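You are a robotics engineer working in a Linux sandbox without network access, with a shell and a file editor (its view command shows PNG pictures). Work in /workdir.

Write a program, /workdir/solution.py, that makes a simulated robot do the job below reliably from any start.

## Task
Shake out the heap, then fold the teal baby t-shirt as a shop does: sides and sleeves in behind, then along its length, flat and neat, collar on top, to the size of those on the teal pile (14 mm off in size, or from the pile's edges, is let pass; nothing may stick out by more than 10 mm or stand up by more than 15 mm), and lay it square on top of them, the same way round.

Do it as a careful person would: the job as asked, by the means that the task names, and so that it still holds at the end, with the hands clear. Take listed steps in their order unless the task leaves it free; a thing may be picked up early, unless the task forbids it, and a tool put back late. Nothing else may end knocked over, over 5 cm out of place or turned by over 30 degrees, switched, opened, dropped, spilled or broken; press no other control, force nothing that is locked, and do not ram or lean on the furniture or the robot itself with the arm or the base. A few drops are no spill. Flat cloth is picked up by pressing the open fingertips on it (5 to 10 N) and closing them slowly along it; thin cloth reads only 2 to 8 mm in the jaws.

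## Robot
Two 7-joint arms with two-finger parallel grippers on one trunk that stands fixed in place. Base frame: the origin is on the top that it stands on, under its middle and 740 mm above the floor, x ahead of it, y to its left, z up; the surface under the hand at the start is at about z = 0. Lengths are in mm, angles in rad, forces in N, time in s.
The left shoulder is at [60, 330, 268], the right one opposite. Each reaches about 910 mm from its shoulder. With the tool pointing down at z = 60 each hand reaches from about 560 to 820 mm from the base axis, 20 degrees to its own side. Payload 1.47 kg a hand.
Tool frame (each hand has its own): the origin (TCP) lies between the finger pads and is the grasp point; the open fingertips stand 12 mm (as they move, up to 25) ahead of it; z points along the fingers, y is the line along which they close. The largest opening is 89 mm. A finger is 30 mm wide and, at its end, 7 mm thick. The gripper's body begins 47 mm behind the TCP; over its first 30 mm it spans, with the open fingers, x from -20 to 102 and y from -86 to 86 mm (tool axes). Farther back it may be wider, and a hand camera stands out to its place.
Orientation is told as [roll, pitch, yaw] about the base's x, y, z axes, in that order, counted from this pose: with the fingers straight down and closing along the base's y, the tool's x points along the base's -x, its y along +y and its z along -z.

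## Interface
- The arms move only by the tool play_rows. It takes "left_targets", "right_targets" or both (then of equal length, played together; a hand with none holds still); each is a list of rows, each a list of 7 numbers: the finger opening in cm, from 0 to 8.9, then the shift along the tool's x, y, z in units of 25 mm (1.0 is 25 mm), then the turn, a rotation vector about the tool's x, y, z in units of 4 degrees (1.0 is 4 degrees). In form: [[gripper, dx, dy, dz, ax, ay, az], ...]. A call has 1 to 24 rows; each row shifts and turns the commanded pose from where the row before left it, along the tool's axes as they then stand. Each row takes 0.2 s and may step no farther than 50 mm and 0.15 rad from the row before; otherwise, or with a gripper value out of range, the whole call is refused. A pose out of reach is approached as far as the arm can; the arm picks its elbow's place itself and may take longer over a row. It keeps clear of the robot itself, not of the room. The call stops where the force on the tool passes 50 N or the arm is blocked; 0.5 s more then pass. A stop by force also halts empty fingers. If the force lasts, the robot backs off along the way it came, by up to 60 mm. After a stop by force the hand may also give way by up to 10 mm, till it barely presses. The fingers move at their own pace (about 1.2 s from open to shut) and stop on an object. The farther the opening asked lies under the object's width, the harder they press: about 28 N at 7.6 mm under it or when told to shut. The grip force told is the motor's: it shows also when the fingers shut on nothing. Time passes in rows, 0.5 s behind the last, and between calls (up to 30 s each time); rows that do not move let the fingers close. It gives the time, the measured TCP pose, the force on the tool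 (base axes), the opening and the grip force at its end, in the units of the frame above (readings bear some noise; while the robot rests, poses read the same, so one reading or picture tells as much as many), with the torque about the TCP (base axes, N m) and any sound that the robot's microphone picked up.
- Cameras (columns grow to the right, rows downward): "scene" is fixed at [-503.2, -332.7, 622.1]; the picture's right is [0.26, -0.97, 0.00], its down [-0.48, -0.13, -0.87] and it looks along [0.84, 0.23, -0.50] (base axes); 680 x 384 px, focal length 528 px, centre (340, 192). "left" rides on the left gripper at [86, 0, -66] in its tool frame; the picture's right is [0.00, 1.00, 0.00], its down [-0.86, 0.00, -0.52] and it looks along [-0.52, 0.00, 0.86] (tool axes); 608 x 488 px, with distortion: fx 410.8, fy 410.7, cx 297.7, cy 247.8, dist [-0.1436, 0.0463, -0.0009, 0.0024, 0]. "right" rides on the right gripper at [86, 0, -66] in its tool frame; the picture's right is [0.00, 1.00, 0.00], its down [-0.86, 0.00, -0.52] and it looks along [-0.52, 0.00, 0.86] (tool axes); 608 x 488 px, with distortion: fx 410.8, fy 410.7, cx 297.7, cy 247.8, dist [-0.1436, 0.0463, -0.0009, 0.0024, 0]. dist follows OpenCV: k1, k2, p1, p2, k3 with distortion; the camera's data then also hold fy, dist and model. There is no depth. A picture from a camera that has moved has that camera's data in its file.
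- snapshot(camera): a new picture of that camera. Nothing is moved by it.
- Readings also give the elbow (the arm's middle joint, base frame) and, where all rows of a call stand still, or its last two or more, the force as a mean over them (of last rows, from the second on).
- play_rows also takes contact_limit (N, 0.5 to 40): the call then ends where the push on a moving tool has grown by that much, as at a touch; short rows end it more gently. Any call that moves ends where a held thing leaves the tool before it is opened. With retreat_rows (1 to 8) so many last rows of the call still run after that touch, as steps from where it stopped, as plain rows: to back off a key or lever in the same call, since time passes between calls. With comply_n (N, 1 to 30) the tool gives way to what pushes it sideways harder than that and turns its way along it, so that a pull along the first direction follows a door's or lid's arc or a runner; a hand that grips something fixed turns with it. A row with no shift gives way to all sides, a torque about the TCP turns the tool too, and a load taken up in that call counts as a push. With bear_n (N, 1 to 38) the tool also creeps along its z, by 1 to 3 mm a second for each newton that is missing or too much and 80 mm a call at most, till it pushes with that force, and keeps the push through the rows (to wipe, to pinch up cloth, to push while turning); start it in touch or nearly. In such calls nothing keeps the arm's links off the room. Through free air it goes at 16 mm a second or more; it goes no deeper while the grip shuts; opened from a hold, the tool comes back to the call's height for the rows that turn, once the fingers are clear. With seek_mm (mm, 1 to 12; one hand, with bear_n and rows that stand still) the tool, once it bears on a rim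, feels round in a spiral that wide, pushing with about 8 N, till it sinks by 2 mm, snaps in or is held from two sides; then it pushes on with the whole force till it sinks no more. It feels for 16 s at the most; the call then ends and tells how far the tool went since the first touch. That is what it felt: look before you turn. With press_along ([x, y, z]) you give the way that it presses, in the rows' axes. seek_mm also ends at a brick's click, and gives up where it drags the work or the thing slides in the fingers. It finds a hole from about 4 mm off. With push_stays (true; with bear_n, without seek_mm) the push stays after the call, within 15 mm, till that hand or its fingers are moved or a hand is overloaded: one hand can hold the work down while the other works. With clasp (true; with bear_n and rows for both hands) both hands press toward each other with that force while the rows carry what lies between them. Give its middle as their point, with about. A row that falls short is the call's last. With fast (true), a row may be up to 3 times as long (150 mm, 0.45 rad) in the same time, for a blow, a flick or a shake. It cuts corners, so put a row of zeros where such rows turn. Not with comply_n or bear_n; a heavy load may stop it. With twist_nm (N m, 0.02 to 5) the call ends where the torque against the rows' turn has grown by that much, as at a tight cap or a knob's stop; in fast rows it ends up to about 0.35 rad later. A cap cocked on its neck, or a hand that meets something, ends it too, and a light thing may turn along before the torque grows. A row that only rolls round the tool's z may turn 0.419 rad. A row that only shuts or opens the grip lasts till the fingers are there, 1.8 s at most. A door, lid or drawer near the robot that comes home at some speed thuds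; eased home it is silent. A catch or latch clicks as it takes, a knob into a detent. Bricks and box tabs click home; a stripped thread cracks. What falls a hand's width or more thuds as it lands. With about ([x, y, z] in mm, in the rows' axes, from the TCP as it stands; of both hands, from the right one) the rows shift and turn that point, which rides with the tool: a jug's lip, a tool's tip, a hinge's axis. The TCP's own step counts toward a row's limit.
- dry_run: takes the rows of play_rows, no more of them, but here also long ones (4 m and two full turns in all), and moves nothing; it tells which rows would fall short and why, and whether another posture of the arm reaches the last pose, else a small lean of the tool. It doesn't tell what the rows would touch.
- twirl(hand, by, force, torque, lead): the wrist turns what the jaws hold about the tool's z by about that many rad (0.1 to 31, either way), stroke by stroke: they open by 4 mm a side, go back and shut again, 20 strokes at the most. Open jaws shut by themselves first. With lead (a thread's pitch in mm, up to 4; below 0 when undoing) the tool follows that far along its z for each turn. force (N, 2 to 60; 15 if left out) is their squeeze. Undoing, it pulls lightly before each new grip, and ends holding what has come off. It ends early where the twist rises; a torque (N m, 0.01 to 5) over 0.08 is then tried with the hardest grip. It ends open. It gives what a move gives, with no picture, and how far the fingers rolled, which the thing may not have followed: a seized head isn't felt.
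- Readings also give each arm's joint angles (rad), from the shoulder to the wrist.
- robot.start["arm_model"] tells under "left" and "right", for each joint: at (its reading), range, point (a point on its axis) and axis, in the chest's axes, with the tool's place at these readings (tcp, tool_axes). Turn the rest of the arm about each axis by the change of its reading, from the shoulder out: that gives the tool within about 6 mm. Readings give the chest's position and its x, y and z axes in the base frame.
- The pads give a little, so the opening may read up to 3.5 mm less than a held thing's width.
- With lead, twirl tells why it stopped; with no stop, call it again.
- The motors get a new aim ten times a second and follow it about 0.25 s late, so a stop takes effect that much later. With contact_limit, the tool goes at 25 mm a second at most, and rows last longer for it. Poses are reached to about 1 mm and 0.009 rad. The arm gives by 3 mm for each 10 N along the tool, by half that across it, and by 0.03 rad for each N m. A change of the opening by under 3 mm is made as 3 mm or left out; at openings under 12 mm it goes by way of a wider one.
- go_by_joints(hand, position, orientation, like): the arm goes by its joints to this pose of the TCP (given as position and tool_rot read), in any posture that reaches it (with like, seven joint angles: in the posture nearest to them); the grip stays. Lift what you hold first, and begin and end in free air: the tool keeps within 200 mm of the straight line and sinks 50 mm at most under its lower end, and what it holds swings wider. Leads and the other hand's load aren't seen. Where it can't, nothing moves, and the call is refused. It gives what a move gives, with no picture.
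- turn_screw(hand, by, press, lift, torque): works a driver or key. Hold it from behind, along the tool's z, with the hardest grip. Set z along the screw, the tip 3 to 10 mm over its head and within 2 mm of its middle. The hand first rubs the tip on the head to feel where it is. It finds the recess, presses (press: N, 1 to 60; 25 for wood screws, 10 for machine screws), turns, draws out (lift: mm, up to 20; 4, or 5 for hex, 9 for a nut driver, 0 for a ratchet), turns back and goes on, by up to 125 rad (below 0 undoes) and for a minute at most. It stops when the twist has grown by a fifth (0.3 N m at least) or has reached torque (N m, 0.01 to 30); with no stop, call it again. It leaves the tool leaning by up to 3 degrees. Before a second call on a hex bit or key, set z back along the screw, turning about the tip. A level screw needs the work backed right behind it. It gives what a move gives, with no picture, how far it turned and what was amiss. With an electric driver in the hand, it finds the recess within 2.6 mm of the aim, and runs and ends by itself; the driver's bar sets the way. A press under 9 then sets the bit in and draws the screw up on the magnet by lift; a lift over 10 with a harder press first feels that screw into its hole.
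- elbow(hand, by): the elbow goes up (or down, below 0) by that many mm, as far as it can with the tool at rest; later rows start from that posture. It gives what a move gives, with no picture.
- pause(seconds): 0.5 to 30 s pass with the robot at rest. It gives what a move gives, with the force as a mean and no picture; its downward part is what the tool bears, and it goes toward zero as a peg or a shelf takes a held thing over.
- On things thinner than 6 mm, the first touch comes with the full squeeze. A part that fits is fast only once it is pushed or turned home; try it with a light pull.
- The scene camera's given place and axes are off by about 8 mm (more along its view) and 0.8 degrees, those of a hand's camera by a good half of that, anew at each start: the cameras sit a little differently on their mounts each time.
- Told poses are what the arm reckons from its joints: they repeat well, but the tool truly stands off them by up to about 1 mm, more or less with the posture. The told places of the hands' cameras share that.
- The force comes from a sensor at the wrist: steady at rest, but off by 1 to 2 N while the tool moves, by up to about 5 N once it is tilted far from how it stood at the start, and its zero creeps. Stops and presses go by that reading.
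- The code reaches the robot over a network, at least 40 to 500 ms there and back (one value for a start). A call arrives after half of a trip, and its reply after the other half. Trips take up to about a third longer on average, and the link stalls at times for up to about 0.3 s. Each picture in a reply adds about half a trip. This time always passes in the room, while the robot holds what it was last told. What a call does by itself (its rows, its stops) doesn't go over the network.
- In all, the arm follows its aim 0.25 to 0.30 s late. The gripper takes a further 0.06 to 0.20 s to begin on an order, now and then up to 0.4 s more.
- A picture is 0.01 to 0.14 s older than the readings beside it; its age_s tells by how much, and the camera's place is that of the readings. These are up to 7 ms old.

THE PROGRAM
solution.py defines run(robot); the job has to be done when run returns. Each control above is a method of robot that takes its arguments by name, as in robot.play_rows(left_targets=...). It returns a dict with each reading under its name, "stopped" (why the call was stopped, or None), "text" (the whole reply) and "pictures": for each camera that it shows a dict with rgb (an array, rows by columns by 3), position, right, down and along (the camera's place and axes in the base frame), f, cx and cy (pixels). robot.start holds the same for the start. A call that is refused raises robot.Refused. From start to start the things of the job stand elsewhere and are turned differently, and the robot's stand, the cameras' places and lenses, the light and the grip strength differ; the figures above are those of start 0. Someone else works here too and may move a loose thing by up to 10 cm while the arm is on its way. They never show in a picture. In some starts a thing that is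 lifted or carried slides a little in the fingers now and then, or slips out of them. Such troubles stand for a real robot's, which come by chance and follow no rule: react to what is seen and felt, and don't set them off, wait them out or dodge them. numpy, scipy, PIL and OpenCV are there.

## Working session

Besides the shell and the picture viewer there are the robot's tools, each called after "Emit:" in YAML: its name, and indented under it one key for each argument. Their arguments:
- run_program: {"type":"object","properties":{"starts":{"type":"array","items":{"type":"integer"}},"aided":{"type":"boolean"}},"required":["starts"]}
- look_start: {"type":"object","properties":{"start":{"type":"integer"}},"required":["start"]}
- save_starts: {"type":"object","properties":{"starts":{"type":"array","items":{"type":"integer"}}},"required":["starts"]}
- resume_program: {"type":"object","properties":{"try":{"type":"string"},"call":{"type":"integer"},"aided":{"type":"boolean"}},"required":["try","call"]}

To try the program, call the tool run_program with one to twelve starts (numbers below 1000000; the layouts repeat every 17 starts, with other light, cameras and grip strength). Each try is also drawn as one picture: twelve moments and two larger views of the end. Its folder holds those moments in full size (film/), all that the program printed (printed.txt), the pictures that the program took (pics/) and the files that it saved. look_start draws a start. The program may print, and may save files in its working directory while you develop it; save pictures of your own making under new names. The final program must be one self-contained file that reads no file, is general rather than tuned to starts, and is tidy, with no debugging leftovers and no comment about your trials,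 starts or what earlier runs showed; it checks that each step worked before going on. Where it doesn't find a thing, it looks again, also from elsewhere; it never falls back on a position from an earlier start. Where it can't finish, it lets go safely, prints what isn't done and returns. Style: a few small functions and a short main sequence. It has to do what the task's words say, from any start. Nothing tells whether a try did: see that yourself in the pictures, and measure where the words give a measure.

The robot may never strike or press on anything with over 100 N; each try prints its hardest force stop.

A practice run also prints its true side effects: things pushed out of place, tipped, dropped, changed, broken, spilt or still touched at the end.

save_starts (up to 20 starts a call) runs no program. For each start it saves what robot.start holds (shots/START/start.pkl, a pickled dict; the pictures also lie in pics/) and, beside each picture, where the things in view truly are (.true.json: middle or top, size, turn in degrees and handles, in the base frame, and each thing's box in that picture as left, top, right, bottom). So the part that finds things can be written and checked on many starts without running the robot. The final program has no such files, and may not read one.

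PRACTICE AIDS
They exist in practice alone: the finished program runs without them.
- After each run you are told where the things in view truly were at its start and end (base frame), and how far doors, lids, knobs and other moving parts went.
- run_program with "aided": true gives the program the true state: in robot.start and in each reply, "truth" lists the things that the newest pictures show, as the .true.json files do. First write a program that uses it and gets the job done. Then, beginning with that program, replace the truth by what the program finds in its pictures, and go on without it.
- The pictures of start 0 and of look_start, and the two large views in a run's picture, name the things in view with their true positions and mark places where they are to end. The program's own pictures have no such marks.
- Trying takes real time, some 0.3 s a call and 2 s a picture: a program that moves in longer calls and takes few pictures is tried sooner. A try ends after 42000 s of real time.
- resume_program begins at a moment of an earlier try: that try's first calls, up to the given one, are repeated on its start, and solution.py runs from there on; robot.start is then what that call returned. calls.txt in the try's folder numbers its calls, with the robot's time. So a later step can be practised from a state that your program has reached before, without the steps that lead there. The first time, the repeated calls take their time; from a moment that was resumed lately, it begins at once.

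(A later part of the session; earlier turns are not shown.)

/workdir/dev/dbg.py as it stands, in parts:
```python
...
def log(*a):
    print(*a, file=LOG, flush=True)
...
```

View /workdir/tmp/t.png

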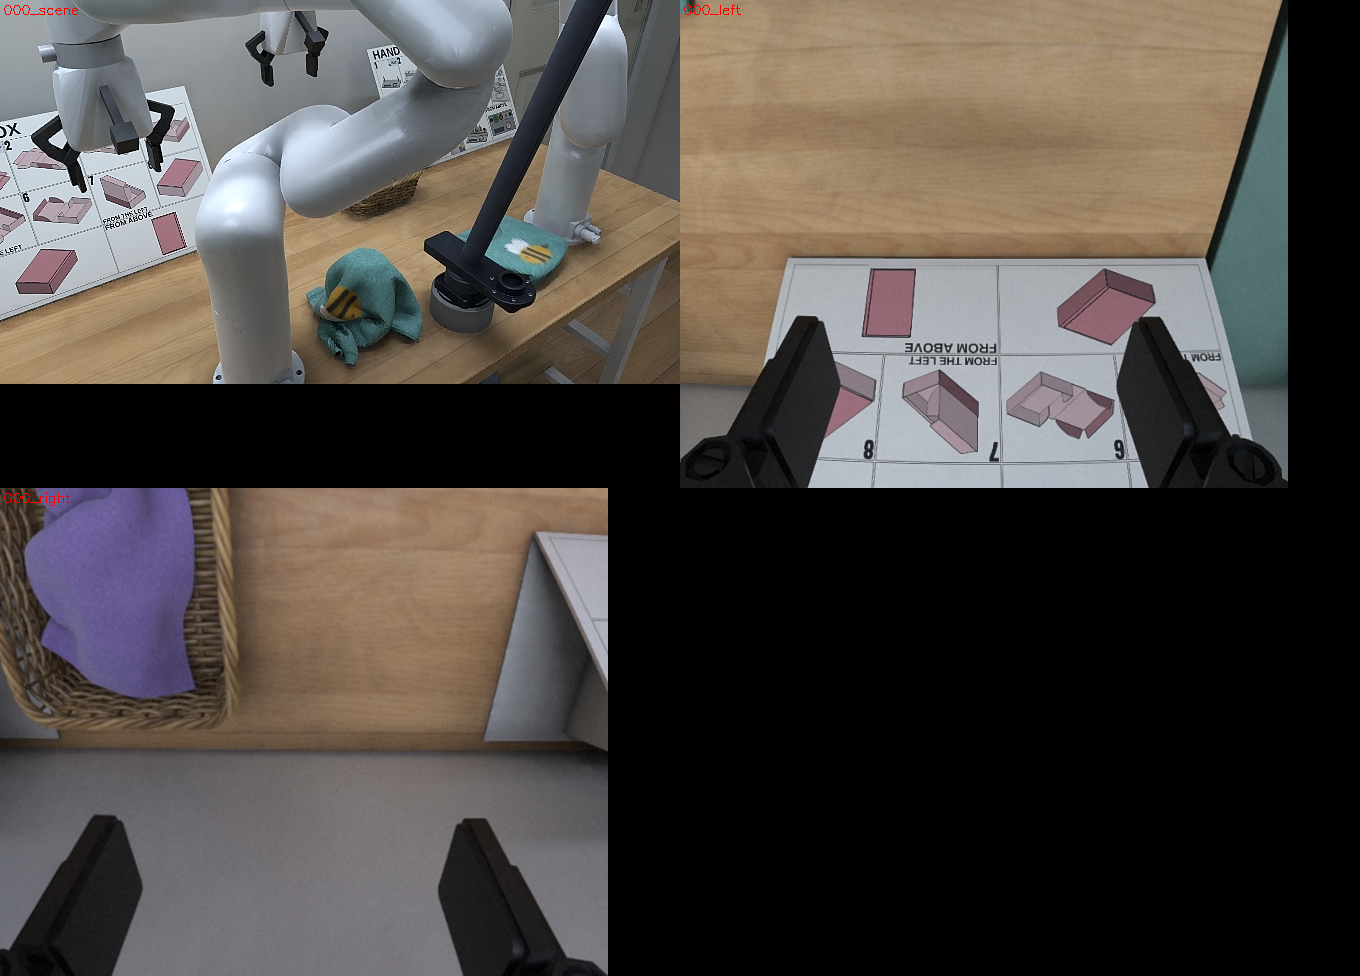

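Emit:
run_program:
  starts: [323,324,325,326,327,329,331,332,333,335,336,339]
  aided: true

```text
start 323: the program ran to its end; ended at 486 s after 221 calls; force stops 0; side effects: none; picture: runs/037_start323/film.png
truly, at the start (base frame, mm): teal baby t-shirt middle [133.0, -106.0, 32.0], its own corners (two of the hem, then the upper outer ends) [[86.0, -142.0, 2.0], [119.0, -129.0, 2.0], [216.0, -157.0, 5.0], [98.0, -33.0, 6.0]], the middle of its top edge [217.0, -61.0, 8.0], 23% lying open; box leaflet middle [537.0, 180.0, 133.0], turned -90.0 degrees; purple washcloth middle [469.0, -359.0, 28.0], its own corners [[479.0, -351.0, 11.0], [563.0, -323.0, 19.0], [568.0, -302.0, 27.0], [359.0, -298.0, 27.0]], 25% lying open; small wicker basket middle [463.0, -350.0, 35.0], turned -90.0 degrees; filler leaflet middle [537.0, -670.0, 133.0], turned -90.0 degrees; folded baby t-shirt middle [245.0, -573.0, 30.0], turned -99.0 degrees; folded baby t-shirt middle [253.0, -578.0, 10.0], turned -101.0 degrees
truly, at the end (base frame, mm): teal baby t-shirt middle [234.0, -575.0, 51.0], its own corners (two of the hem, then the upper outer ends) [[323.0, -555.0, 53.0], [309.0, -629.0, 54.0], [258.0, -541.0, 49.0], [252.0, -604.0, 50.0]], the middle of its top edge [310.0, -581.0, 48.0], 29% lying open; folded baby t-shirt middle [245.0, -573.0, 30.0], turned -98.0 degrees; folded baby t-shirt middle [253.0, -578.0, 10.0], turned -101.0 degrees; filler leaflet middle [537.0, -670.0, 133.0], turned -90.0 degrees; purple washcloth middle [469.0, -359.0, 28.0], its own corners [[479.0, -351.0, 11.0], [563.0, -323.0, 19.0], [568.0, -302.0, 27.0], [359.0, -298.0, 27.0]], 25% lying open; small wicker basket middle [463.0, -350.0, 35.0],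 turned -90.0 degrees
t 484.4 real 3255

start 324: the program ran to its end; ended at 506 s after 245 calls; force stops 0; side effects: none; picture: runs/037_start324/film.png
truly, at the start (base frame, mm): teal baby t-shirt middle [133.0, -106.0, 32.0], its own corners (two of the hem, then the upper outer ends) [[86.0, -142.0, 2.0], [119.0, -129.0, 2.0], [216.0, -157.0, 5.0], [98.0, -33.0, 6.0]], the middle of its top edge [217.0, -61.0, 8.0], 23% lying open; filler leaflet middle [537.0, -670.0, 133.0], turned -90.0 degrees; folded baby t-shirt middle [183.0, -528.0, 30.0], turned -63.0 degrees; folded baby t-shirt middle [188.0, -517.0, 10.0], turned -66.0 degrees; purple washcloth middle [469.0, -359.0, 28.0], its own corners [[479.0, -351.0, 11.0], [563.0, -323.0, 19.0], [568.0, -302.0, 27.0], [359.0, -298.0, 27.0]], 25% lying open; small wicker basket middle [463.0, -350.0, 35.0], turned -90.0 degrees; box leaflet middle [537.0, 180.0, 133.0], turned -90.0 degrees
truly, at the end (base frame, mm): teal baby t-shirt middle [173.0, -533.0, 50.0], its own corners (two of the hem, then the upper outer ends) [[222.0, -443.0, 52.0], [265.0, -523.0, 50.0], [167.0, -492.0, 48.0], [168.0, -531.0, 49.0]], the middle of its top edge [248.0, -510.0, 48.0], 30% lying open; folded baby t-shirt middle [189.0, -542.0, 30.0], turned -63.0 degrees; folded baby t-shirt middle [188.0, -517.0, 10.0], turned -66.0 degrees
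t 504.7 real 3428

start 325: the program ran to its end; ended at 1034 s after 427 calls; force stops 0; side effects: none; picture: runs/037_start325/film.png
truly, at the start (base frame, mm): teal baby t-shirt middle [83.0, 144.0, 32.0], its own corners (two of the hem, then the upper outer ends) [[36.0, 108.0, 2.0], [69.0, 121.0, 2.0], [166.0, 93.0, 5.0], [48.0, 217.0, 6.0]], the middle of its top edge [167.0, 189.0, 8.0], 23% lying open; box leaflet middle [487.0, 430.0, 133.0], turned -90.0 degrees; purple washcloth middle [419.0, -109.0, 28.0], its own corners [[429.0, -101.0, 11.0], [513.0, -73.0, 19.0], [518.0, -52.0, 27.0], [309.0, -48.0, 27.0]], 25% lying open; small wicker basket middle [413.0, -100.0, 35.0], turned -90.0 degrees
truly, at the end (base frame, mm): teal baby t-shirt middle [195.0, 12.0, 8.0], its own corners (two of the hem, then the upper outer ends) [[281.0, -183.0, 25.0], [86.0, -85.0, 33.0], [139.0, 159.0, 1.0], [84.0, -9.0, 1.0]], the middle of its top edge [235.0, 148.0, 6.0], 54% lying open; filler leaflet middle [487.0, -420.0, 133.0], turned -90.0 degrees
t 1032.1 real 7192

start 326: the program ran to its end; ended at 439 s after 207 calls; force stops 0; side effects: none; picture: runs/037_start326/film.png
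truly, at the start (base frame, mm): teal baby t-shirt middle [133.0, -106.0, 32.0], its own corners (two of the hem, then the upper outer ends) [[86.0, -142.0, 2.0], [119.0, -129.0, 2.0], [216.0, -157.0, 5.0], [98.0, -33.0, 6.0]], the middle of its top edge [217.0, -61.0, 8.0], 23% lying open; box leaflet middle [537.0, 180.0, 133.0], turned -90.0 degrees; purple washcloth middle [469.0, -359.0, 28.0], its own corners [[479.0, -351.0, 11.0], [563.0, -323.0, 19.0], [568.0, -302.0, 27.0], [359.0, -298.0, 27.0]], 25% lying open; small wicker basket middle [463.0, -350.0, 35.0], turned -90.0 degrees; folded baby t-shirt middle [178.0, -530.0, 30.0], turned -107.0 degrees; folded baby t-shirt middle [186.0, -537.0, 10.0], turned -109.0 degrees; filler leaflet middle [537.0, -670.0, 133.0], turned -90.0 degrees
truly, at the end (base frame, mm): teal baby t-shirt middle [165.0, -527.0, 52.0], its own corners (two of the hem, then the upper outer ends) [[270.0, -502.0, 54.0], [233.0, -583.0, 54.0], [142.0, -592.0, 49.0], [163.0, -534.0, 54.0]], the middle of its top edge [235.0, -539.0, 46.0], 30% lying open; folded baby t-shirt middle [178.0, -530.0, 30.0], turned -107.0 degrees
t 437.2 real 3248

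start 327: the program ran to its end; ended at 510 s after 236 calls; force stops 0; side effects: none; picture: runs/037_start327/film.png
truly, at the start (base frame, mm): teal baby t-shirt middle [133.0, -106.0, 32.0], its own corners (two of the hem, then the upper outer ends) [[86.0, -142.0, 2.0], [119.0, -129.0, 2.0], [216.0, -157.0, 5.0], [98.0, -33.0, 6.0]], the middle of its top edge [217.0, -61.0, 8.0], 23% lying open; folded baby t-shirt middle [218.0, -594.0, 30.0], turned -111.0 degrees; filler leaflet middle [537.0, -670.0, 133.0], turned -90.0 degrees; folded baby t-shirt middle [226.0, -598.0, 10.0], turned -113.0 degrees; purple washcloth middle [469.0, -359.0, 28.0], its own corners [[479.0, -351.0, 11.0], [563.0, -323.0, 19.0], [568.0, -302.0, 27.0], [359.0, -298.0, 27.0]], 25% lying open; small wicker basket middle [463.0, -350.0, 35.0], turned -90.0 degrees; box leaflet middle [537.0, 180.0, 133.0], turned -90.0 degrees
truly, at the end (base frame, mm): teal baby t-shirt middle [212.0, -587.0, 51.0], its own corners (two of the hem, then the upper outer ends) [[304.0, -568.0, 55.0], [275.0, -653.0, 48.0], [185.0, -666.0, 46.0], [225.0, -560.0, 48.0]], the middle of its top edge [285.0, -613.0, 48.0], 29% lying open; folded baby t-shirt middle [218.0, -594.0, 30.0], turned -111.0 degrees; folded baby t-shirt middle [226.0, -598.0, 10.0], turned -113.0 degrees; filler leaflet middle [537.0, -670.0, 133.0], turned -90.0 degrees
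t 508.1 real 3399

start 329: the program ran to its end; ended at 593 s after 260 calls; force stops 0; side effects: none; picture: runs/037_start329/film.png
truly, at the start (base frame, mm): teal baby t-shirt middle [133.0, -106.0, 32.0], its own corners (two of the hem, then the upper outer ends) [[86.0, -142.0, 2.0], [119.0, -129.0, 2.0], [216.0, -157.0, 5.0], [98.0, -33.0, 6.0]], the middle of its top edge [217.0, -61.0, 8.0], 23% lying open; filler leaflet middle [537.0, -670.0, 133.0], turned -90.0 degrees; box leaflet middle [537.0, 180.0, 133.0], turned -90.0 degrees; folded baby t-shirt middle [202.0, -480.0, 30.0], turned -96.0 degrees; purple washcloth middle [469.0, -359.0, 28.0], its own corners [[479.0, -351.0, 11.0], [563.0, -323.0, 19.0], [568.0, -302.0, 27.0], [359.0, -298.0, 27.0]], 25% lying open; small wicker basket middle [463.0, -350.0, 35.0], turned -90.0 degrees; folded baby t-shirt middle [210.0, -483.0, 10.0], turned -99.0 degrees
truly, at the end (base frame, mm): teal baby t-shirt middle [192.0, -479.0, 52.0], its own corners (two of the hem, then the upper outer ends) [[284.0, -446.0, 58.0], [268.0, -518.0, 50.0], [190.0, -508.0, 55.0], [184.0, -422.0, 53.0]], the middle of its top edge [265.0, -487.0, 46.0], 29% lying open; folded baby t-shirt middle [202.0, -480.0, 30.0], turned -96.0 degrees; folded baby t-shirt middle [210.0, -483.0, 10.0], turned -99.0 degrees; purple washcloth middle [469.0, -359.0, 28.0], its own corners [[479.0, -351.0, 11.0], [563.0, -323.0, 19.0], [568.0, -302.0, 27.0], [359.0, -298.0, 27.0]], 25% lying open; small wicker basket middle [463.0, -350.0, 35.0], turned -90.0 degrees
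t 590.7 real 3750

start 331: the program ran to its end; ended at 495 s after 237 calls; force stops 0; side effects: none; picture: runs/037_start331/film.png
truly, at the start (base frame, mm): teal baby t-shirt middle [133.0, -106.0, 32.0], its own corners (two of the hem, then the upper outer ends) [[86.0, -142.0, 2.0], [119.0, -129.0, 2.0], [216.0, -157.0, 5.0], [98.0, -33.0, 6.0]], the middle of its top edge [217.0, -61.0, 8.0], 23% lying open; purple washcloth middle [469.0, -359.0, 28.0], its own corners [[479.0, -351.0, 11.0], [563.0, -323.0, 19.0], [568.0, -302.0, 27.0], [359.0, -298.0, 27.0]], 25% lying open; small wicker basket middle [463.0, -350.0, 35.0], turned -90.0 degrees; folded baby t-shirt middle [191.0, -510.0, 30.0], turned -64.0 degrees; folded baby t-shirt middle [196.0, -498.0, 10.0], turned -67.0 degrees; filler leaflet middle [537.0, -670.0, 133.0], turned -90.0 degrees; box leaflet middle [537.0, 180.0, 133.0], turned -90.0 degrees
truly, at the end (base frame, mm): teal baby t-shirt middle [185.0, -516.0, 51.0], its own corners (two of the hem, then the upper outer ends) [[243.0, -444.0, 51.0], [273.0, -506.0, 55.0], [196.0, -479.0, 49.0], [210.0, -531.0, 51.0]], the middle of its top edge [249.0, -480.0, 52.0], 29% lying open; folded baby t-shirt middle [191.0, -510.0, 30.0], turned -64.0 degrees; folded baby t-shirt middle [196.0, -498.0, 10.0], turned -67.0 degrees
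t 494.0 real 3215

start 332: the program ran to its end; ended at 1023 s after 453 calls; force stops 1, the hardest at 67 N; side effects: none; picture: runs/037_start332/film.png
truly, at the start (base frame, mm): teal baby t-shirt middle [133.0, -106.0, 32.0], its own corners (two of the hem, then the upper outer ends) [[86.0, -141.0, 2.0], [119.0, -129.0, 2.0], [216.0, -157.0, 5.0], [98.0, -33.0, 6.0]], the middle of its top edge [217.0, -61.0, 8.0], 23% lying open; folded baby t-shirt middle [222.0, -595.0, 30.0], turned -64.0 degrees; filler leaflet middle [537.0, -670.0, 133.0], turned -90.0 degrees; box leaflet middle [537.0, 180.0, 133.0], turned -90.0 degrees; folded baby t-shirt middle [227.0, -583.0, 10.0], turned -67.0 degrees; small wicker basket middle [463.0, -350.0, 35.0], turned -90.0 degrees; purple washcloth middle [469.0, -359.0, 28.0], its own corners [[479.0, -351.0, 11.0], [563.0, -323.0, 19.0], [568.0, -302.0, 27.0], [359.0, -298.0, 27.0]], 25% lying open
truly, at the end (base frame, mm): teal baby t-shirt middle [267.0, 25.0, 9.0], its own corners (two of the hem, then the upper outer ends) [[329.0, -187.0, 14.0], [133.0, -50.0, 2.0], [269.0, 95.0, 15.0], [142.0, 12.0, 2.0]], the middle of its top edge [298.0, 156.0, 18.0], 52% lying open; folded baby t-shirt middle [222.0, -595.0, 30.0], turned -64.0 degrees; folded baby t-shirt middle [227.0, -583.0, 10.0], turned -67.0 degrees; purple washcloth middle [469.0, -359.0, 28.0], its own corners [[479.0, -351.0, 11.0], [563.0, -323.0, 19.0], [568.0, -302.0, 27.0], [359.0, -298.0, 27.0]], 25% lying open; small wicker basket middle [463.0, -350.0, 35.0], turned -90.0 degrees; filler leaflet middle [537.0, -670.0, 133.0], turned -90.0 degrees
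t 1021.4 real 5982

start 333: the program ran to its end; ended at 835 s after 368 calls; force stops 1, the hardest at 62 N; side effects: none; picture: runs/037_start333/film.png
truly, at the start (base frame, mm): teal baby t-shirt middle [133.0, -106.0, 32.0], its own corners (two of the hem, then the upper outer ends) [[86.0, -142.0, 2.0], [119.0, -129.0, 2.0], [216.0, -157.0, 5.0], [98.0, -33.0, 6.0]], the middle of its top edge [217.0, -61.0, 8.0], 23% lying open; box leaflet middle [537.0, 180.0, 133.0], turned -90.0 degrees; purple washcloth middle [469.0, -359.0, 28.0], its own corners [[479.0, -351.0, 11.0], [563.0, -323.0, 19.0], [568.0, -302.0, 27.0], [359.0, -298.0, 27.0]], 25% lying open; small wicker basket middle [463.0, -350.0, 35.0], turned -90.0 degrees; folded baby t-shirt middle [182.0, -533.0, 30.0], turned -94.0 degrees; folded baby t-shirt middle [191.0, -534.0, 10.0], turned -97.0 degrees; filler leaflet middle [537.0, -670.0, 133.0], turned -90.0 degrees
truly, at the end (base frame, mm): teal baby t-shirt middle [271.0, 1.0, 5.0], its own corners (two of the hem, then the upper outer ends) [[104.0, -125.0, 2.0], [99.0, 131.0, 9.0], [324.0, 126.0, 1.0], [357.0, -199.0, 8.0]], the middle of its top edge [426.0, 5.0, 2.0], 94% lying open; folded baby t-shirt middle [182.0, -533.0, 30.0], turned -94.0 degrees; folded baby t-shirt middle [191.0, -534.0, 10.0], turned -97.0 degrees; purple washcloth middle [469.0, -359.0, 28.0], its own corners [[479.0, -351.0, 11.0], [563.0, -323.0, 19.0], [568.0, -302.0, 27.0], [359.0, -298.0, 27.0]], 25% lying open; small wicker basket middle [463.0, -350.0, 35.0], turned -90.0 degrees; filler leaflet middle [537.0, -670.0, 133.0], turned -90.0 degrees
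t 833.9 real 5523

start 335: the program ran to its end; ended at 510 s after 235 calls; force stops 0; side effects: none; picture: runs/037_start335/film.png
truly, at the start (base frame, mm): teal baby t-shirt middle [133.0, -106.0, 32.0], its own corners (two of the hem, then the upper outer ends) [[86.0, -142.0, 2.0], [119.0, -129.0, 2.0], [216.0, -157.0, 5.0], [98.0, -33.0, 6.0]], the middle of its top edge [217.0, -61.0, 8.0], 23% lying open; box leaflet middle [537.0, 180.0, 133.0], turned -90.0 degrees; purple washcloth middle [469.0, -359.0, 28.0], its own corners [[479.0, -351.0, 11.0], [563.0, -323.0, 19.0], [568.0, -302.0, 27.0], [359.0, -298.0, 27.0]], 25% lying open; small wicker basket middle [463.0, -350.0, 35.0], turned -90.0 degrees; folded baby t-shirt middle [193.0, -559.0, 30.0], turned -98.0 degrees; filler leaflet middle [537.0, -670.0, 133.0], turned -90.0 degrees; folded baby t-shirt middle [201.0, -564.0, 10.0], turned -101.0 degrees
truly, at the end (base frame, mm): teal baby t-shirt middle [178.0, -560.0, 51.0], its own corners (two of the hem, then the upper outer ends) [[272.0, -539.0, 53.0], [260.0, -609.0, 60.0], [203.0, -534.0, 50.0], [190.0, -575.0, 56.0]], the middle of its top edge [244.0, -574.0, 48.0], 30% lying open; folded baby t-shirt middle [194.0, -560.0, 30.0], turned -98.0 degrees; folded baby t-shirt middle [202.0, -564.0, 10.0], turned -101.0 degrees
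t 508.2 real 3142

start 336: the program ran to its end; ended at 1044 s after 494 calls; force stops 0; side effects: none; picture: runs/037_start336/film.png
truly, at the start (base frame, mm): teal baby t-shirt middle [133.0, -106.0, 32.0], its own corners (two of the hem, then the upper outer ends) [[86.0, -142.0, 2.0], [119.0, -129.0, 2.0], [216.0, -157.0, 5.0], [98.0, -33.0, 6.0]], the middle of its top edge [217.0, -61.0, 8.0], 23% lying open; purple washcloth middle [469.0, -359.0, 28.0], its own corners [[479.0, -351.0, 11.0], [563.0, -323.0, 19.0], [568.0, -302.0, 27.0], [359.0, -298.0, 27.0]], 25% lying open; small wicker basket middle [463.0, -350.0, 35.0], turned -90.0 degrees; box leaflet middle [537.0, 180.0, 133.0], turned -90.0 degrees; filler leaflet middle [537.0, -670.0, 133.0], turned -90.0 degrees; folded baby t-shirt middle [126.0, -529.0, 30.0], turned -120.0 degrees; folded baby t-shirt middle [134.0, -530.0, 10.0], turned -122.0 degrees
truly, at the end (base frame, mm): teal baby t-shirt middle [262.0, 127.0, 17.0], its own corners (two of the hem, then the upper outer ends) [[309.0, -42.0, 15.0], [283.0, 22.0, 2.0], [250.0, 157.0, 22.0], [251.0, 225.0, 16.0]], the middle of its top edge [191.0, 186.0, 16.0], 32% lying open; folded baby t-shirt middle [126.0, -529.0, 30.0], turned -119.0 degrees; folded baby t-shirt middle [134.0, -530.0, 10.0], turned -122.0 degrees; purple washcloth middle [469.0, -359.0, 28.0], its own corners [[479.0, -351.0, 11.0], [563.0, -323.0, 19.0], [568.0, -302.0, 27.0], [359.0, -298.0, 27.0]], 25% lying open; small wicker basket middle [463.0, -350.0, 35.0], turned -90.0 degrees; filler leaflet middle [537.0, -670.0, 133.0], turned -90.0 degrees
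t 1043.1 real 5899

start 339: the program ran to its end; ended at 954 s after 472 calls; force stops 0; side effects: none; picture: runs/037_start339/film.png
truly, at the start (base frame, mm): teal baby t-shirt middle [133.0, -106.0, 32.0], its own corners (two of the hem, then the upper outer ends) [[86.0, -142.0, 2.0], [119.0, -129.0, 2.0], [216.0, -157.0, 5.0], [98.0, -33.0, 6.0]], the middle of its top edge [217.0, -61.0, 8.0], 23% lying open; folded baby t-shirt middle [233.0, -581.0, 30.0], turned -53.0 degrees; purple washcloth middle [469.0, -359.0, 28.0], its own corners [[479.0, -351.0, 11.0], [563.0, -323.0, 19.0], [568.0, -302.0, 27.0], [359.0, -298.0, 27.0]], 25% lying open; small wicker basket middle [463.0, -350.0, 35.0], turned -90.0 degrees; folded baby t-shirt middle [235.0, -574.0, 10.0], turned -56.0 degrees; filler leaflet middle [537.0, -670.0, 133.0], turned -90.0 degrees; box leaflet middle [537.0, 180.0, 133.0], turned -90.0 degrees
truly, at the end (base frame, mm): teal baby t-shirt middle [225.0, -592.0, 51.0], its own corners (two of the hem, then the upper outer ends) [[261.0, -508.0, 62.0], [313.0, -568.0, 53.0], [224.0, -556.0, 48.0], [251.0, -605.0, 51.0]], the middle of its top edge [282.0, -545.0, 55.0], 29% lying open; folded baby t-shirt middle [233.0, -581.0, 30.0], turned -53.0 degrees; folded baby t-shirt middle [235.0, -574.0, 10.0], turned -56.0 degrees; filler leaflet middle [537.0, -670.0, 133.0], turned -90.0 degrees
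t 952.4 real 5416
```

```bash
cd /workdir; cat > dev/sum.sh <<'EOF'
#!/bin/bash
# sum.sh RUN : course of each start
cd /workdir; for d in $(ls -d runs/$1_start* | sort -t t -k3 -n); do echo "== ${d#*start}"; awk '/^  mv t=/{split($2,a,"=");t=a[2]} /^(WAY|FLAT|UNDO|SWEEP|DONE)/{printf "%s; ", $0} /SETBACK|REFUSED/{printf "[%s t=%s]\n", substr($0,1,110), t} /^strip/{s=substr($0,1,17)} /^hem at/{printf "\n   %s %s ", s, substr($0,1,18)} /^(staged|collar)/{printf "%s ", $0} /^ON PILE/{printf "\n   %s ", $0} /^RELIEF/{printf "%s ", $NF}' $d/log.txt; echo; done
EOF
chmod +x dev/sum.sh; dev/sum.sh 037
```

```text
== 323
WAY one tip; WAY two tips; WAY collar; WAY hem; FLAT; 
   strip [349. 150.] hem at [47.  3.] [ staged [-2. -4.] bee 147.0 collar 0.83 
   ON PILE [-2. -6.] 1 0.88 beyond [-7.  3.  2.  3.] 34.0 33.0 31.0 27.0 
   ON PILE [-3. -5.] 2 0.9 beyond [-8.  4.  4.  4.] DONE; 
== 324
WAY one tip; WAY two tips; WAY collar; WAY hem; FLAT; 
   strip [345. 160.] hem at [45. -1.] [ staged [-3. -2.] bee 150.0 collar 0.65 SWEEP; staged [-5. -2.] bee 145.0 collar 0.64 SWEEP; staged [-4. -0.] bee 145.0 collar 0.72 
   ON PILE [-3. -9.] 2 0.66 beyond [-7.  4.  1.  9.] 34.0 33.0 28.0 28.0 
   ON PILE [-4. -7.] 3 0.68 beyond [-7.  5.  1.  6.] DONE; 
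== 325
WAY one tip; WAY two tips; WAY one tip; WAY two tips; WAY one tip; WAY two tips; WAY one tip; WAY two tips; WAY one tip; WAY two tips; WAY one tip; WAY two tips; WAY one tip; WAY two tips; WAY one tip; WAY two tips; [ROUND SETBACK the shirt would not spread out flat t=600.4]
UNDO; WAY one tip; WAY two tips; WAY across; WAY one tip; WAY two tips; WAY one tip; WAY two tips; WAY one tip; WAY two tips; WAY across; 
== 326
WAY one tip; WAY two tips; WAY collar; WAY hem; FLAT; 
   strip [348. 149.] hem at [43. -1.] [ staged [ 1. -8.] bee 151.0 collar 0.79 
   ON PILE [ 1. -5.] -3 0.59 beyond [-2.  4.  0. -2.] 33.0 32.0 30.0 
   ON PILE [ 1. -4.] -3 0.6 beyond [-2.  4.  2. -1.] DONE; 
== 327
WAY one tip; WAY two tips; WAY collar; WAY hem; FLAT; 
   strip [348. 153.] hem at [44.  0.] [ staged [-7. -7.] bee 136.0 collar 0.78 
   ON PILE [ 0. -4.] 2 0.78 beyond [-1.  9.  1.  3.] 35.0 33.0 33.0 27.0 27.0 
   ON PILE [ 0. -3.] 2 0.77 beyond [-0. 10.  1.  2.] DONE; 
== 329
WAY one tip; WAY two tips; WAY collar; WAY hem; FLAT; 
   strip [350. 151.] hem at [46.  3.] [ staged [-6. -6.] bee 148.0 collar 0.77 
   ON PILE [-1. -7.] -1 0.8 beyond [-5.  3. -2.  4.] 37.0 34.0 33.0 33.0 33.0 30.0 30.0 
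   ON PILE [-1. -5.] -1 0.82 beyond [-4.  3. -1.  0.] DONE; 
== 331
WAY one tip; WAY two tips; WAY collar; FLAT; 
   strip [341. 154.] hem at [42.  0.] [ staged [-9. -5.] bee 139.0 collar 0.78 
   ON PILE [-2. -7.] 3 0.82 beyond [-7.  1. -1.  6.] 40.0 34.0 33.0 31.0 29.0 30.0 28.0 
   ON PILE [-3. -6.] 3 0.85 beyond [-8.  1.  0.  5.] DONE; 
== 332
WAY one tip; WAY two tips; WAY collar; FLAT; 
   strip [346. 151.] hem at [42.  4.] [ staged [-3. -5.] bee 149.0 collar 0.77 [  SETBACK stopped in row 16 (right hand): the force on the tool passed its limit at 67 N (the readings are fro t=299.2]
[ROUND SETBACK stopped in row 16 (right hand): the force on the tool passed its limit at 67 N (the readings are t=303.1]
UNDO; WAY one tip; WAY two tips; WAY across; WAY collar; WAY hem; WAY one tip; WAY two tips; WAY collar; FLAT; 
   strip [344. 155.] hem at [42.  0.] [ staged [ 1. -5.] bee 157.0 collar 0.77 SWEEP; staged [-1. -5.] bee 154.0 collar 0.74 SWEEP; staged [-0. -5.] bee 154.0 collar 0.73 [ROUND SETBACK the collar does not lie flat and level with the hem t=855.0]
UNDO; WAY one tip; WAY two tips; 
== 333
WAY one tip; WAY two tips; WAY collar; FLAT; 
   strip [347. 153.] hem at [41.  5.] [ staged [-6. -3.] bee 147.0 collar 0.77 [  SETBACK stopped in row 16 (right hand): the force on the tool passed its limit at 62 N (the readings are fro t=332.5]
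[ROUND SETBACK stopped in row 16 (right hand): the force on the tool passed its limit at 62 N (the readings are t=336.9]
UNDO; WAY one tip; WAY two tips; WAY across; WAY across; WAY across; WAY one tip; WAY two tips; WAY across; WAY across; WAY collar; WAY two tips; WAY hem; FLAT; 
== 335
WAY one tip; WAY two tips; WAY collar; FLAT; 
   strip [349. 155.] hem at [42. -4.] [ staged [2. 0.] bee 157.0 collar 0.78 SWEEP; staged [-6.  4.] bee 146.0 collar 0.78 
   ON PILE [-5. -7.] 2 0.84 beyond [-7.  8.  4.  9.] 34.0 32.0 31.0 31.0 31.0 
   ON PILE [-6. -6.] 2 0.84 beyond [-6.  8.  4.  8.] DONE; 
== 336
WAY one tip; WAY two tips; WAY collar; FLAT; 
   strip [344. 156.] hem at [43. -0.] [ staged [-5. -4.] bee 151.0 collar 0.81 
   ON PILE [-0. -9.] -2 0.72 beyond [ 3.  6. -5. 11.] 39.0 39.0 39.0 31.0 29.0 
   ON PILE [ -0. -14.] -1 0.82 beyond [ 3.  1. -3. 14.] [ROUND SETBACK the shirt does not lie square on the pile t=419.2]
UNDO; WAY one tip; WAY two tips; WAY across; WAY collar; WAY hem; WAY one tip; WAY two tips; WAY collar; FLAT; 
   strip [344. 158.] hem at [47.  4.] [ staged [-12.  -6.] bee 138.0 collar 0.64 SWEEP; staged [-15.  -5.] bee 130.0 collar 0.77 [ROUND SETBACK the folded shirt is not of the pile's size t=948.9]
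UNDO; 
== 339
WAY one tip; WAY two tips; WAY collar; FLAT; 
   strip [348. 155.] hem at [43. -6.] [ staged [-4. -4.] bee 148.0 collar 0.76 
   ON PILE [-1. -9.] 0 0.71 beyond [-5.  2. -1. 14.] 33.0 33.0 33.0 25.0 
   ON PILE [-2. -9.] 1 0.75 beyond [-5.  1.  0. 14.] [ROUND SETBACK the shirt does not lie square on the pile t=404.3]
UNDO; WAY one tip; WAY two tips; WAY across; WAY collar; FLAT; 
   strip [344. 157.] hem at [47.  3.] [ staged [-9. -1.] bee 140.0 collar 0.72 
   ON PILE [ -2. -13.] -1 0.76 beyond [-7.  1.  3.  9.] 34.0 32.0 33.0 32.0 32.0 28.0 
   ON PILE [ -5. -12.] -1 0.79 beyond [-8.  1.  5.  7.] DONE; 
```

```bash
cd /workdir; for s in 332 333; do echo "== $s"; grep -n -B12 -A6 -m1 "force on\|passed 50\|N on\|overload" runs/037_start$s/log.txt | cut -c1-420; done
```

```text
== 332
126-  mv swing right [260, -460, 328, 180, 0, 0, 89] dt1.9 J[-0.6, -0.8, -0.0, 2.4, -0.0, 1.6, -0.6] 
127-  mv swing left [161, 1, 245, 180, -20, 0, 89] dt3.4 J[1.6, -0.5, -0.1, 2.5, -0.4, 1.2, 1.7] 
128-  mv t=255.0 real=1621 l cmd[161, 1, 227, 180, -20, 0, 89] got[157, 1, 239] yaw-180 w88.9 F[0, 0, 0] r cmd[260, -460, 328, 180, 0, 0, 89] got[260, -460, 340] yaw-180 w88.9 F[0, 0, 0] 
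129-   truth [[135, -31, 24], [131, 27, 15], [204, -32, 9], [206, 33, 13]] [191, -3, 27] 0.28 top 53.0 corners [[124, 73, 12], [127, -69, 2], [301, -66, 17], [290, 79, 10]]
130-find 10 [211.   2.] 24907 whole up hem None misfit 54.1
131-packet [213.   2.] -179 [174. 152.]
132-  assign least 33 {'right': [213.0, 2.0, 42.0, 91.0]}
133-  mv t=258.2 real=1626 l cmd[161, 1, 415, 180, -20, 0, 89] got[158, 1, 427] yaw-180 w88.9 F[0, 0, 0] r cmd[260, -460, 328, 180, 0, 0, 89] got[260, -460, 340] yaw-180 w88.9 F[0, 0, 0] 
134-  mv swing left [260, 460, 415, 180, 0, 0, 89] dt3.3 J[-0.6, -0.7, -0.0, 2.1, -0.0, 1.8, -0.6] 
135-  mv swing right [213, 2, 245, 91, 0, 0, 89] dt4.3 J[0.8, -0.4, 0.3, 2.3, 0.1, 1.2, 2.6] 
136-  mv t=266.9 real=1636 l cmd[260, 460, 328, 180, 0, 0, 89] got[260, 460, 340] yaw-180 w88.9 F[0, 0, 0] r cmd[213, 2, 92, 91, 0, 0, 89] got[213, 3, 105] yaw91 w88.9 F[0, 0, 0] 
137-  mv t=268.5 real=1638 r cmd[213, 2, 42, 91, 0, 0, 89] got[213, 2, 54] yaw91 w88.9 F[0, 0, 0] 
138:  mv t=271.5 real=1697 r cmd[213, 2, -2, 91, 0, 0, 89] got[214, 4, 19] yaw91 w89.7 F[0, 0, 3] stopped in row 11 (right hand): the force on the tool changed by as much as was asked; the commanded pose now lies on the row's line, as far along as the tool got
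139-  mv t=279.0 real=1950 r cmd[241, -19, 6, 280, -1, 0, 89] got[241, -19, 19] yaw-80 w89.7 F[0, 1, 4] 
140-  mv t=280.1 real=1978 r cmd[241, -19, 96, 280, -1, 0, 89] got[242, -20, 107] yaw-80 w88.9 F[0, 0, 0] 
141-  mv t=281.6 real=1984 l cmd[260, 460, 415, 180, 0, 0, 89] got[260, 460, 427] yaw-180 w88.9 F[0, 0, 0] r cmd[241, -19, 245, 280, -1, 0, 89] got[244, -20, 256] yaw-80 w88.9 F[0, 0, 0] 
142-  mv swing right [260, -460, 328, 180, 0, 0, 89] dt2.6 J[-0.5, -0.8, -0.0, 2.4, -0.0, 1.6, -0.6] 
143-  mv swing left [187, -20, 415, 180, -20, 0, 89] dt3.0 J[1.4, -0.4, 0.0, 1.9, -0.3, 1.6, 1.4] 
144-  mv t=289.4 real=1992 l cmd[187, -20, 227, 180, -20, 0, 89] got[183, -20, 239] yaw180 w88.9 F[0, 0, 0] r cmd[260, -460, 328, 180, 0, 0, 89] got[260, -460, 340] yaw180 w88.9 F[0, 0, 0] 
== 333
105-  mv swing right [260, -460, 328, 180, 0, 0, 89] dt3.0 J[-0.6, -0.8, -0.0, 2.3, -0.0, 1.6, -0.6] 
106-  mv swing left [207, 24, 417, 180, -20, 0, 89] dt3.0 J[1.5, -0.5, -0.1, 2.0, -0.4, 1.6, 1.4] 
107-  mv t=224.0 real=1309 l cmd[207, 24, 417, 180, -20, 0, 89] got[202, 24, 429] yaw180 w88.8 F[0, 0, 0] r cmd[260, -460, 328, 180, 0, 0, 89] got[260, -460, 340] yaw-180 w88.8 F[0, 0, 0] 
108-   truth [[94, -31, 16], [99, 17, 12], [355, -50, 18], [363, 16, 10]] [424, -15, 2] 0.53 top 30.0 corners [[92, 68, 7], [88, -78, 12], [403, -88, 9], [418, 57, 14]]
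109-find 8 [257. -11.] 51701 whole  hem None misfit 53.0
110-strip [345. 153.] [88. -5.] [[-75, 73], [-77, 75], [-77, 76], [-76, 76], [-77, 77], [-77, 77], [-79, 78], [-80, 78]]
111-  assign least -3 None
112-  assign least 18 {'right': [178.0, -8.0, 36.0, 178.0]}
113-  mv swing left [260, 460, 415, 180, 0, 0, 89] dt4.8 J[-0.6, -0.7, -0.0, 2.1, -0.0, 1.8, -0.6] 
114-  mv swing right [178, -8, 245, 178, 0, 0, 89] dt3.0 J[1.2, -0.5, 0.0, 2.4, 0.0, 1.2, 1.2] 
115-  mv t=232.8 real=1320 l cmd[260, 460, 328, 180, 0, 0, 89] got[260, 460, 341] yaw-180 w88.8 F[0, 0, 0] r cmd[178, -8, 86, 178, 0, 0, 89] got[177, -8, 99] yaw178 w88.8 F[0, 0, 0] 
116-  mv t=234.4 real=1321 r cmd[178, -8, 36, 178, 0, 0, 89] got[178, -8, 48] yaw178 w88.8 F[0, 0, 0] 
117:  mv t=237.1 real=1350 r cmd[178, -8, -8, 178, 0, 0, 89] got[178, -7, 17] yaw178 w88.8 F[0, -1, 3] stopped in row 11 (right hand): the force on the tool changed by as much as was asked; the commanded pose now lies on the row's line, as far along as the tool got
118-  mv t=238.9 real=1392 r cmd[150, -6, 5, 178, 0, 0, 89] got[151, -7, 17] yaw178 w88.8 F[1, 0, 3] 
119-  mv t=240.0 real=1405 r cmd[150, -6, 95, 178, 0, 0, 89] got[150, -8, 106] yaw178 w88.8 F[0, 0, 0] 
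120-  mv t=241.3 real=1407 l cmd[260, 460, 415, 180, 0, 0, 89] got[260, 460, 428] yaw-180 w88.8 F[0, 0, 0] r cmd[150, -6, 245, 178, 0, 0, 89] got[149, -8, 256] yaw178 w88.8 F[0, 0, 0] 
121-  mv swing right [260, -460, 328, 180, 0, 0, 89] dt2.9 J[-0.6, -0.8, 0.0, 2.4, 0.0, 1.6, -0.6] 
122-  mv swing left [203, -11, 417, 180, -20, 0, 89] dt3.0 J[1.5, -0.4, -0.0, 1.9, -0.4, 1.6, 1.4] 
123-   truth [[67, -31, 15], [73, 18, 12], [329, -49, 18], [337, 17, 10]] [399, -15, 2] 0.53 top 30.0 corners [[61, -77, 11], [377, -88, 9], [393, 58, 14], [66, 69, 7]]
```

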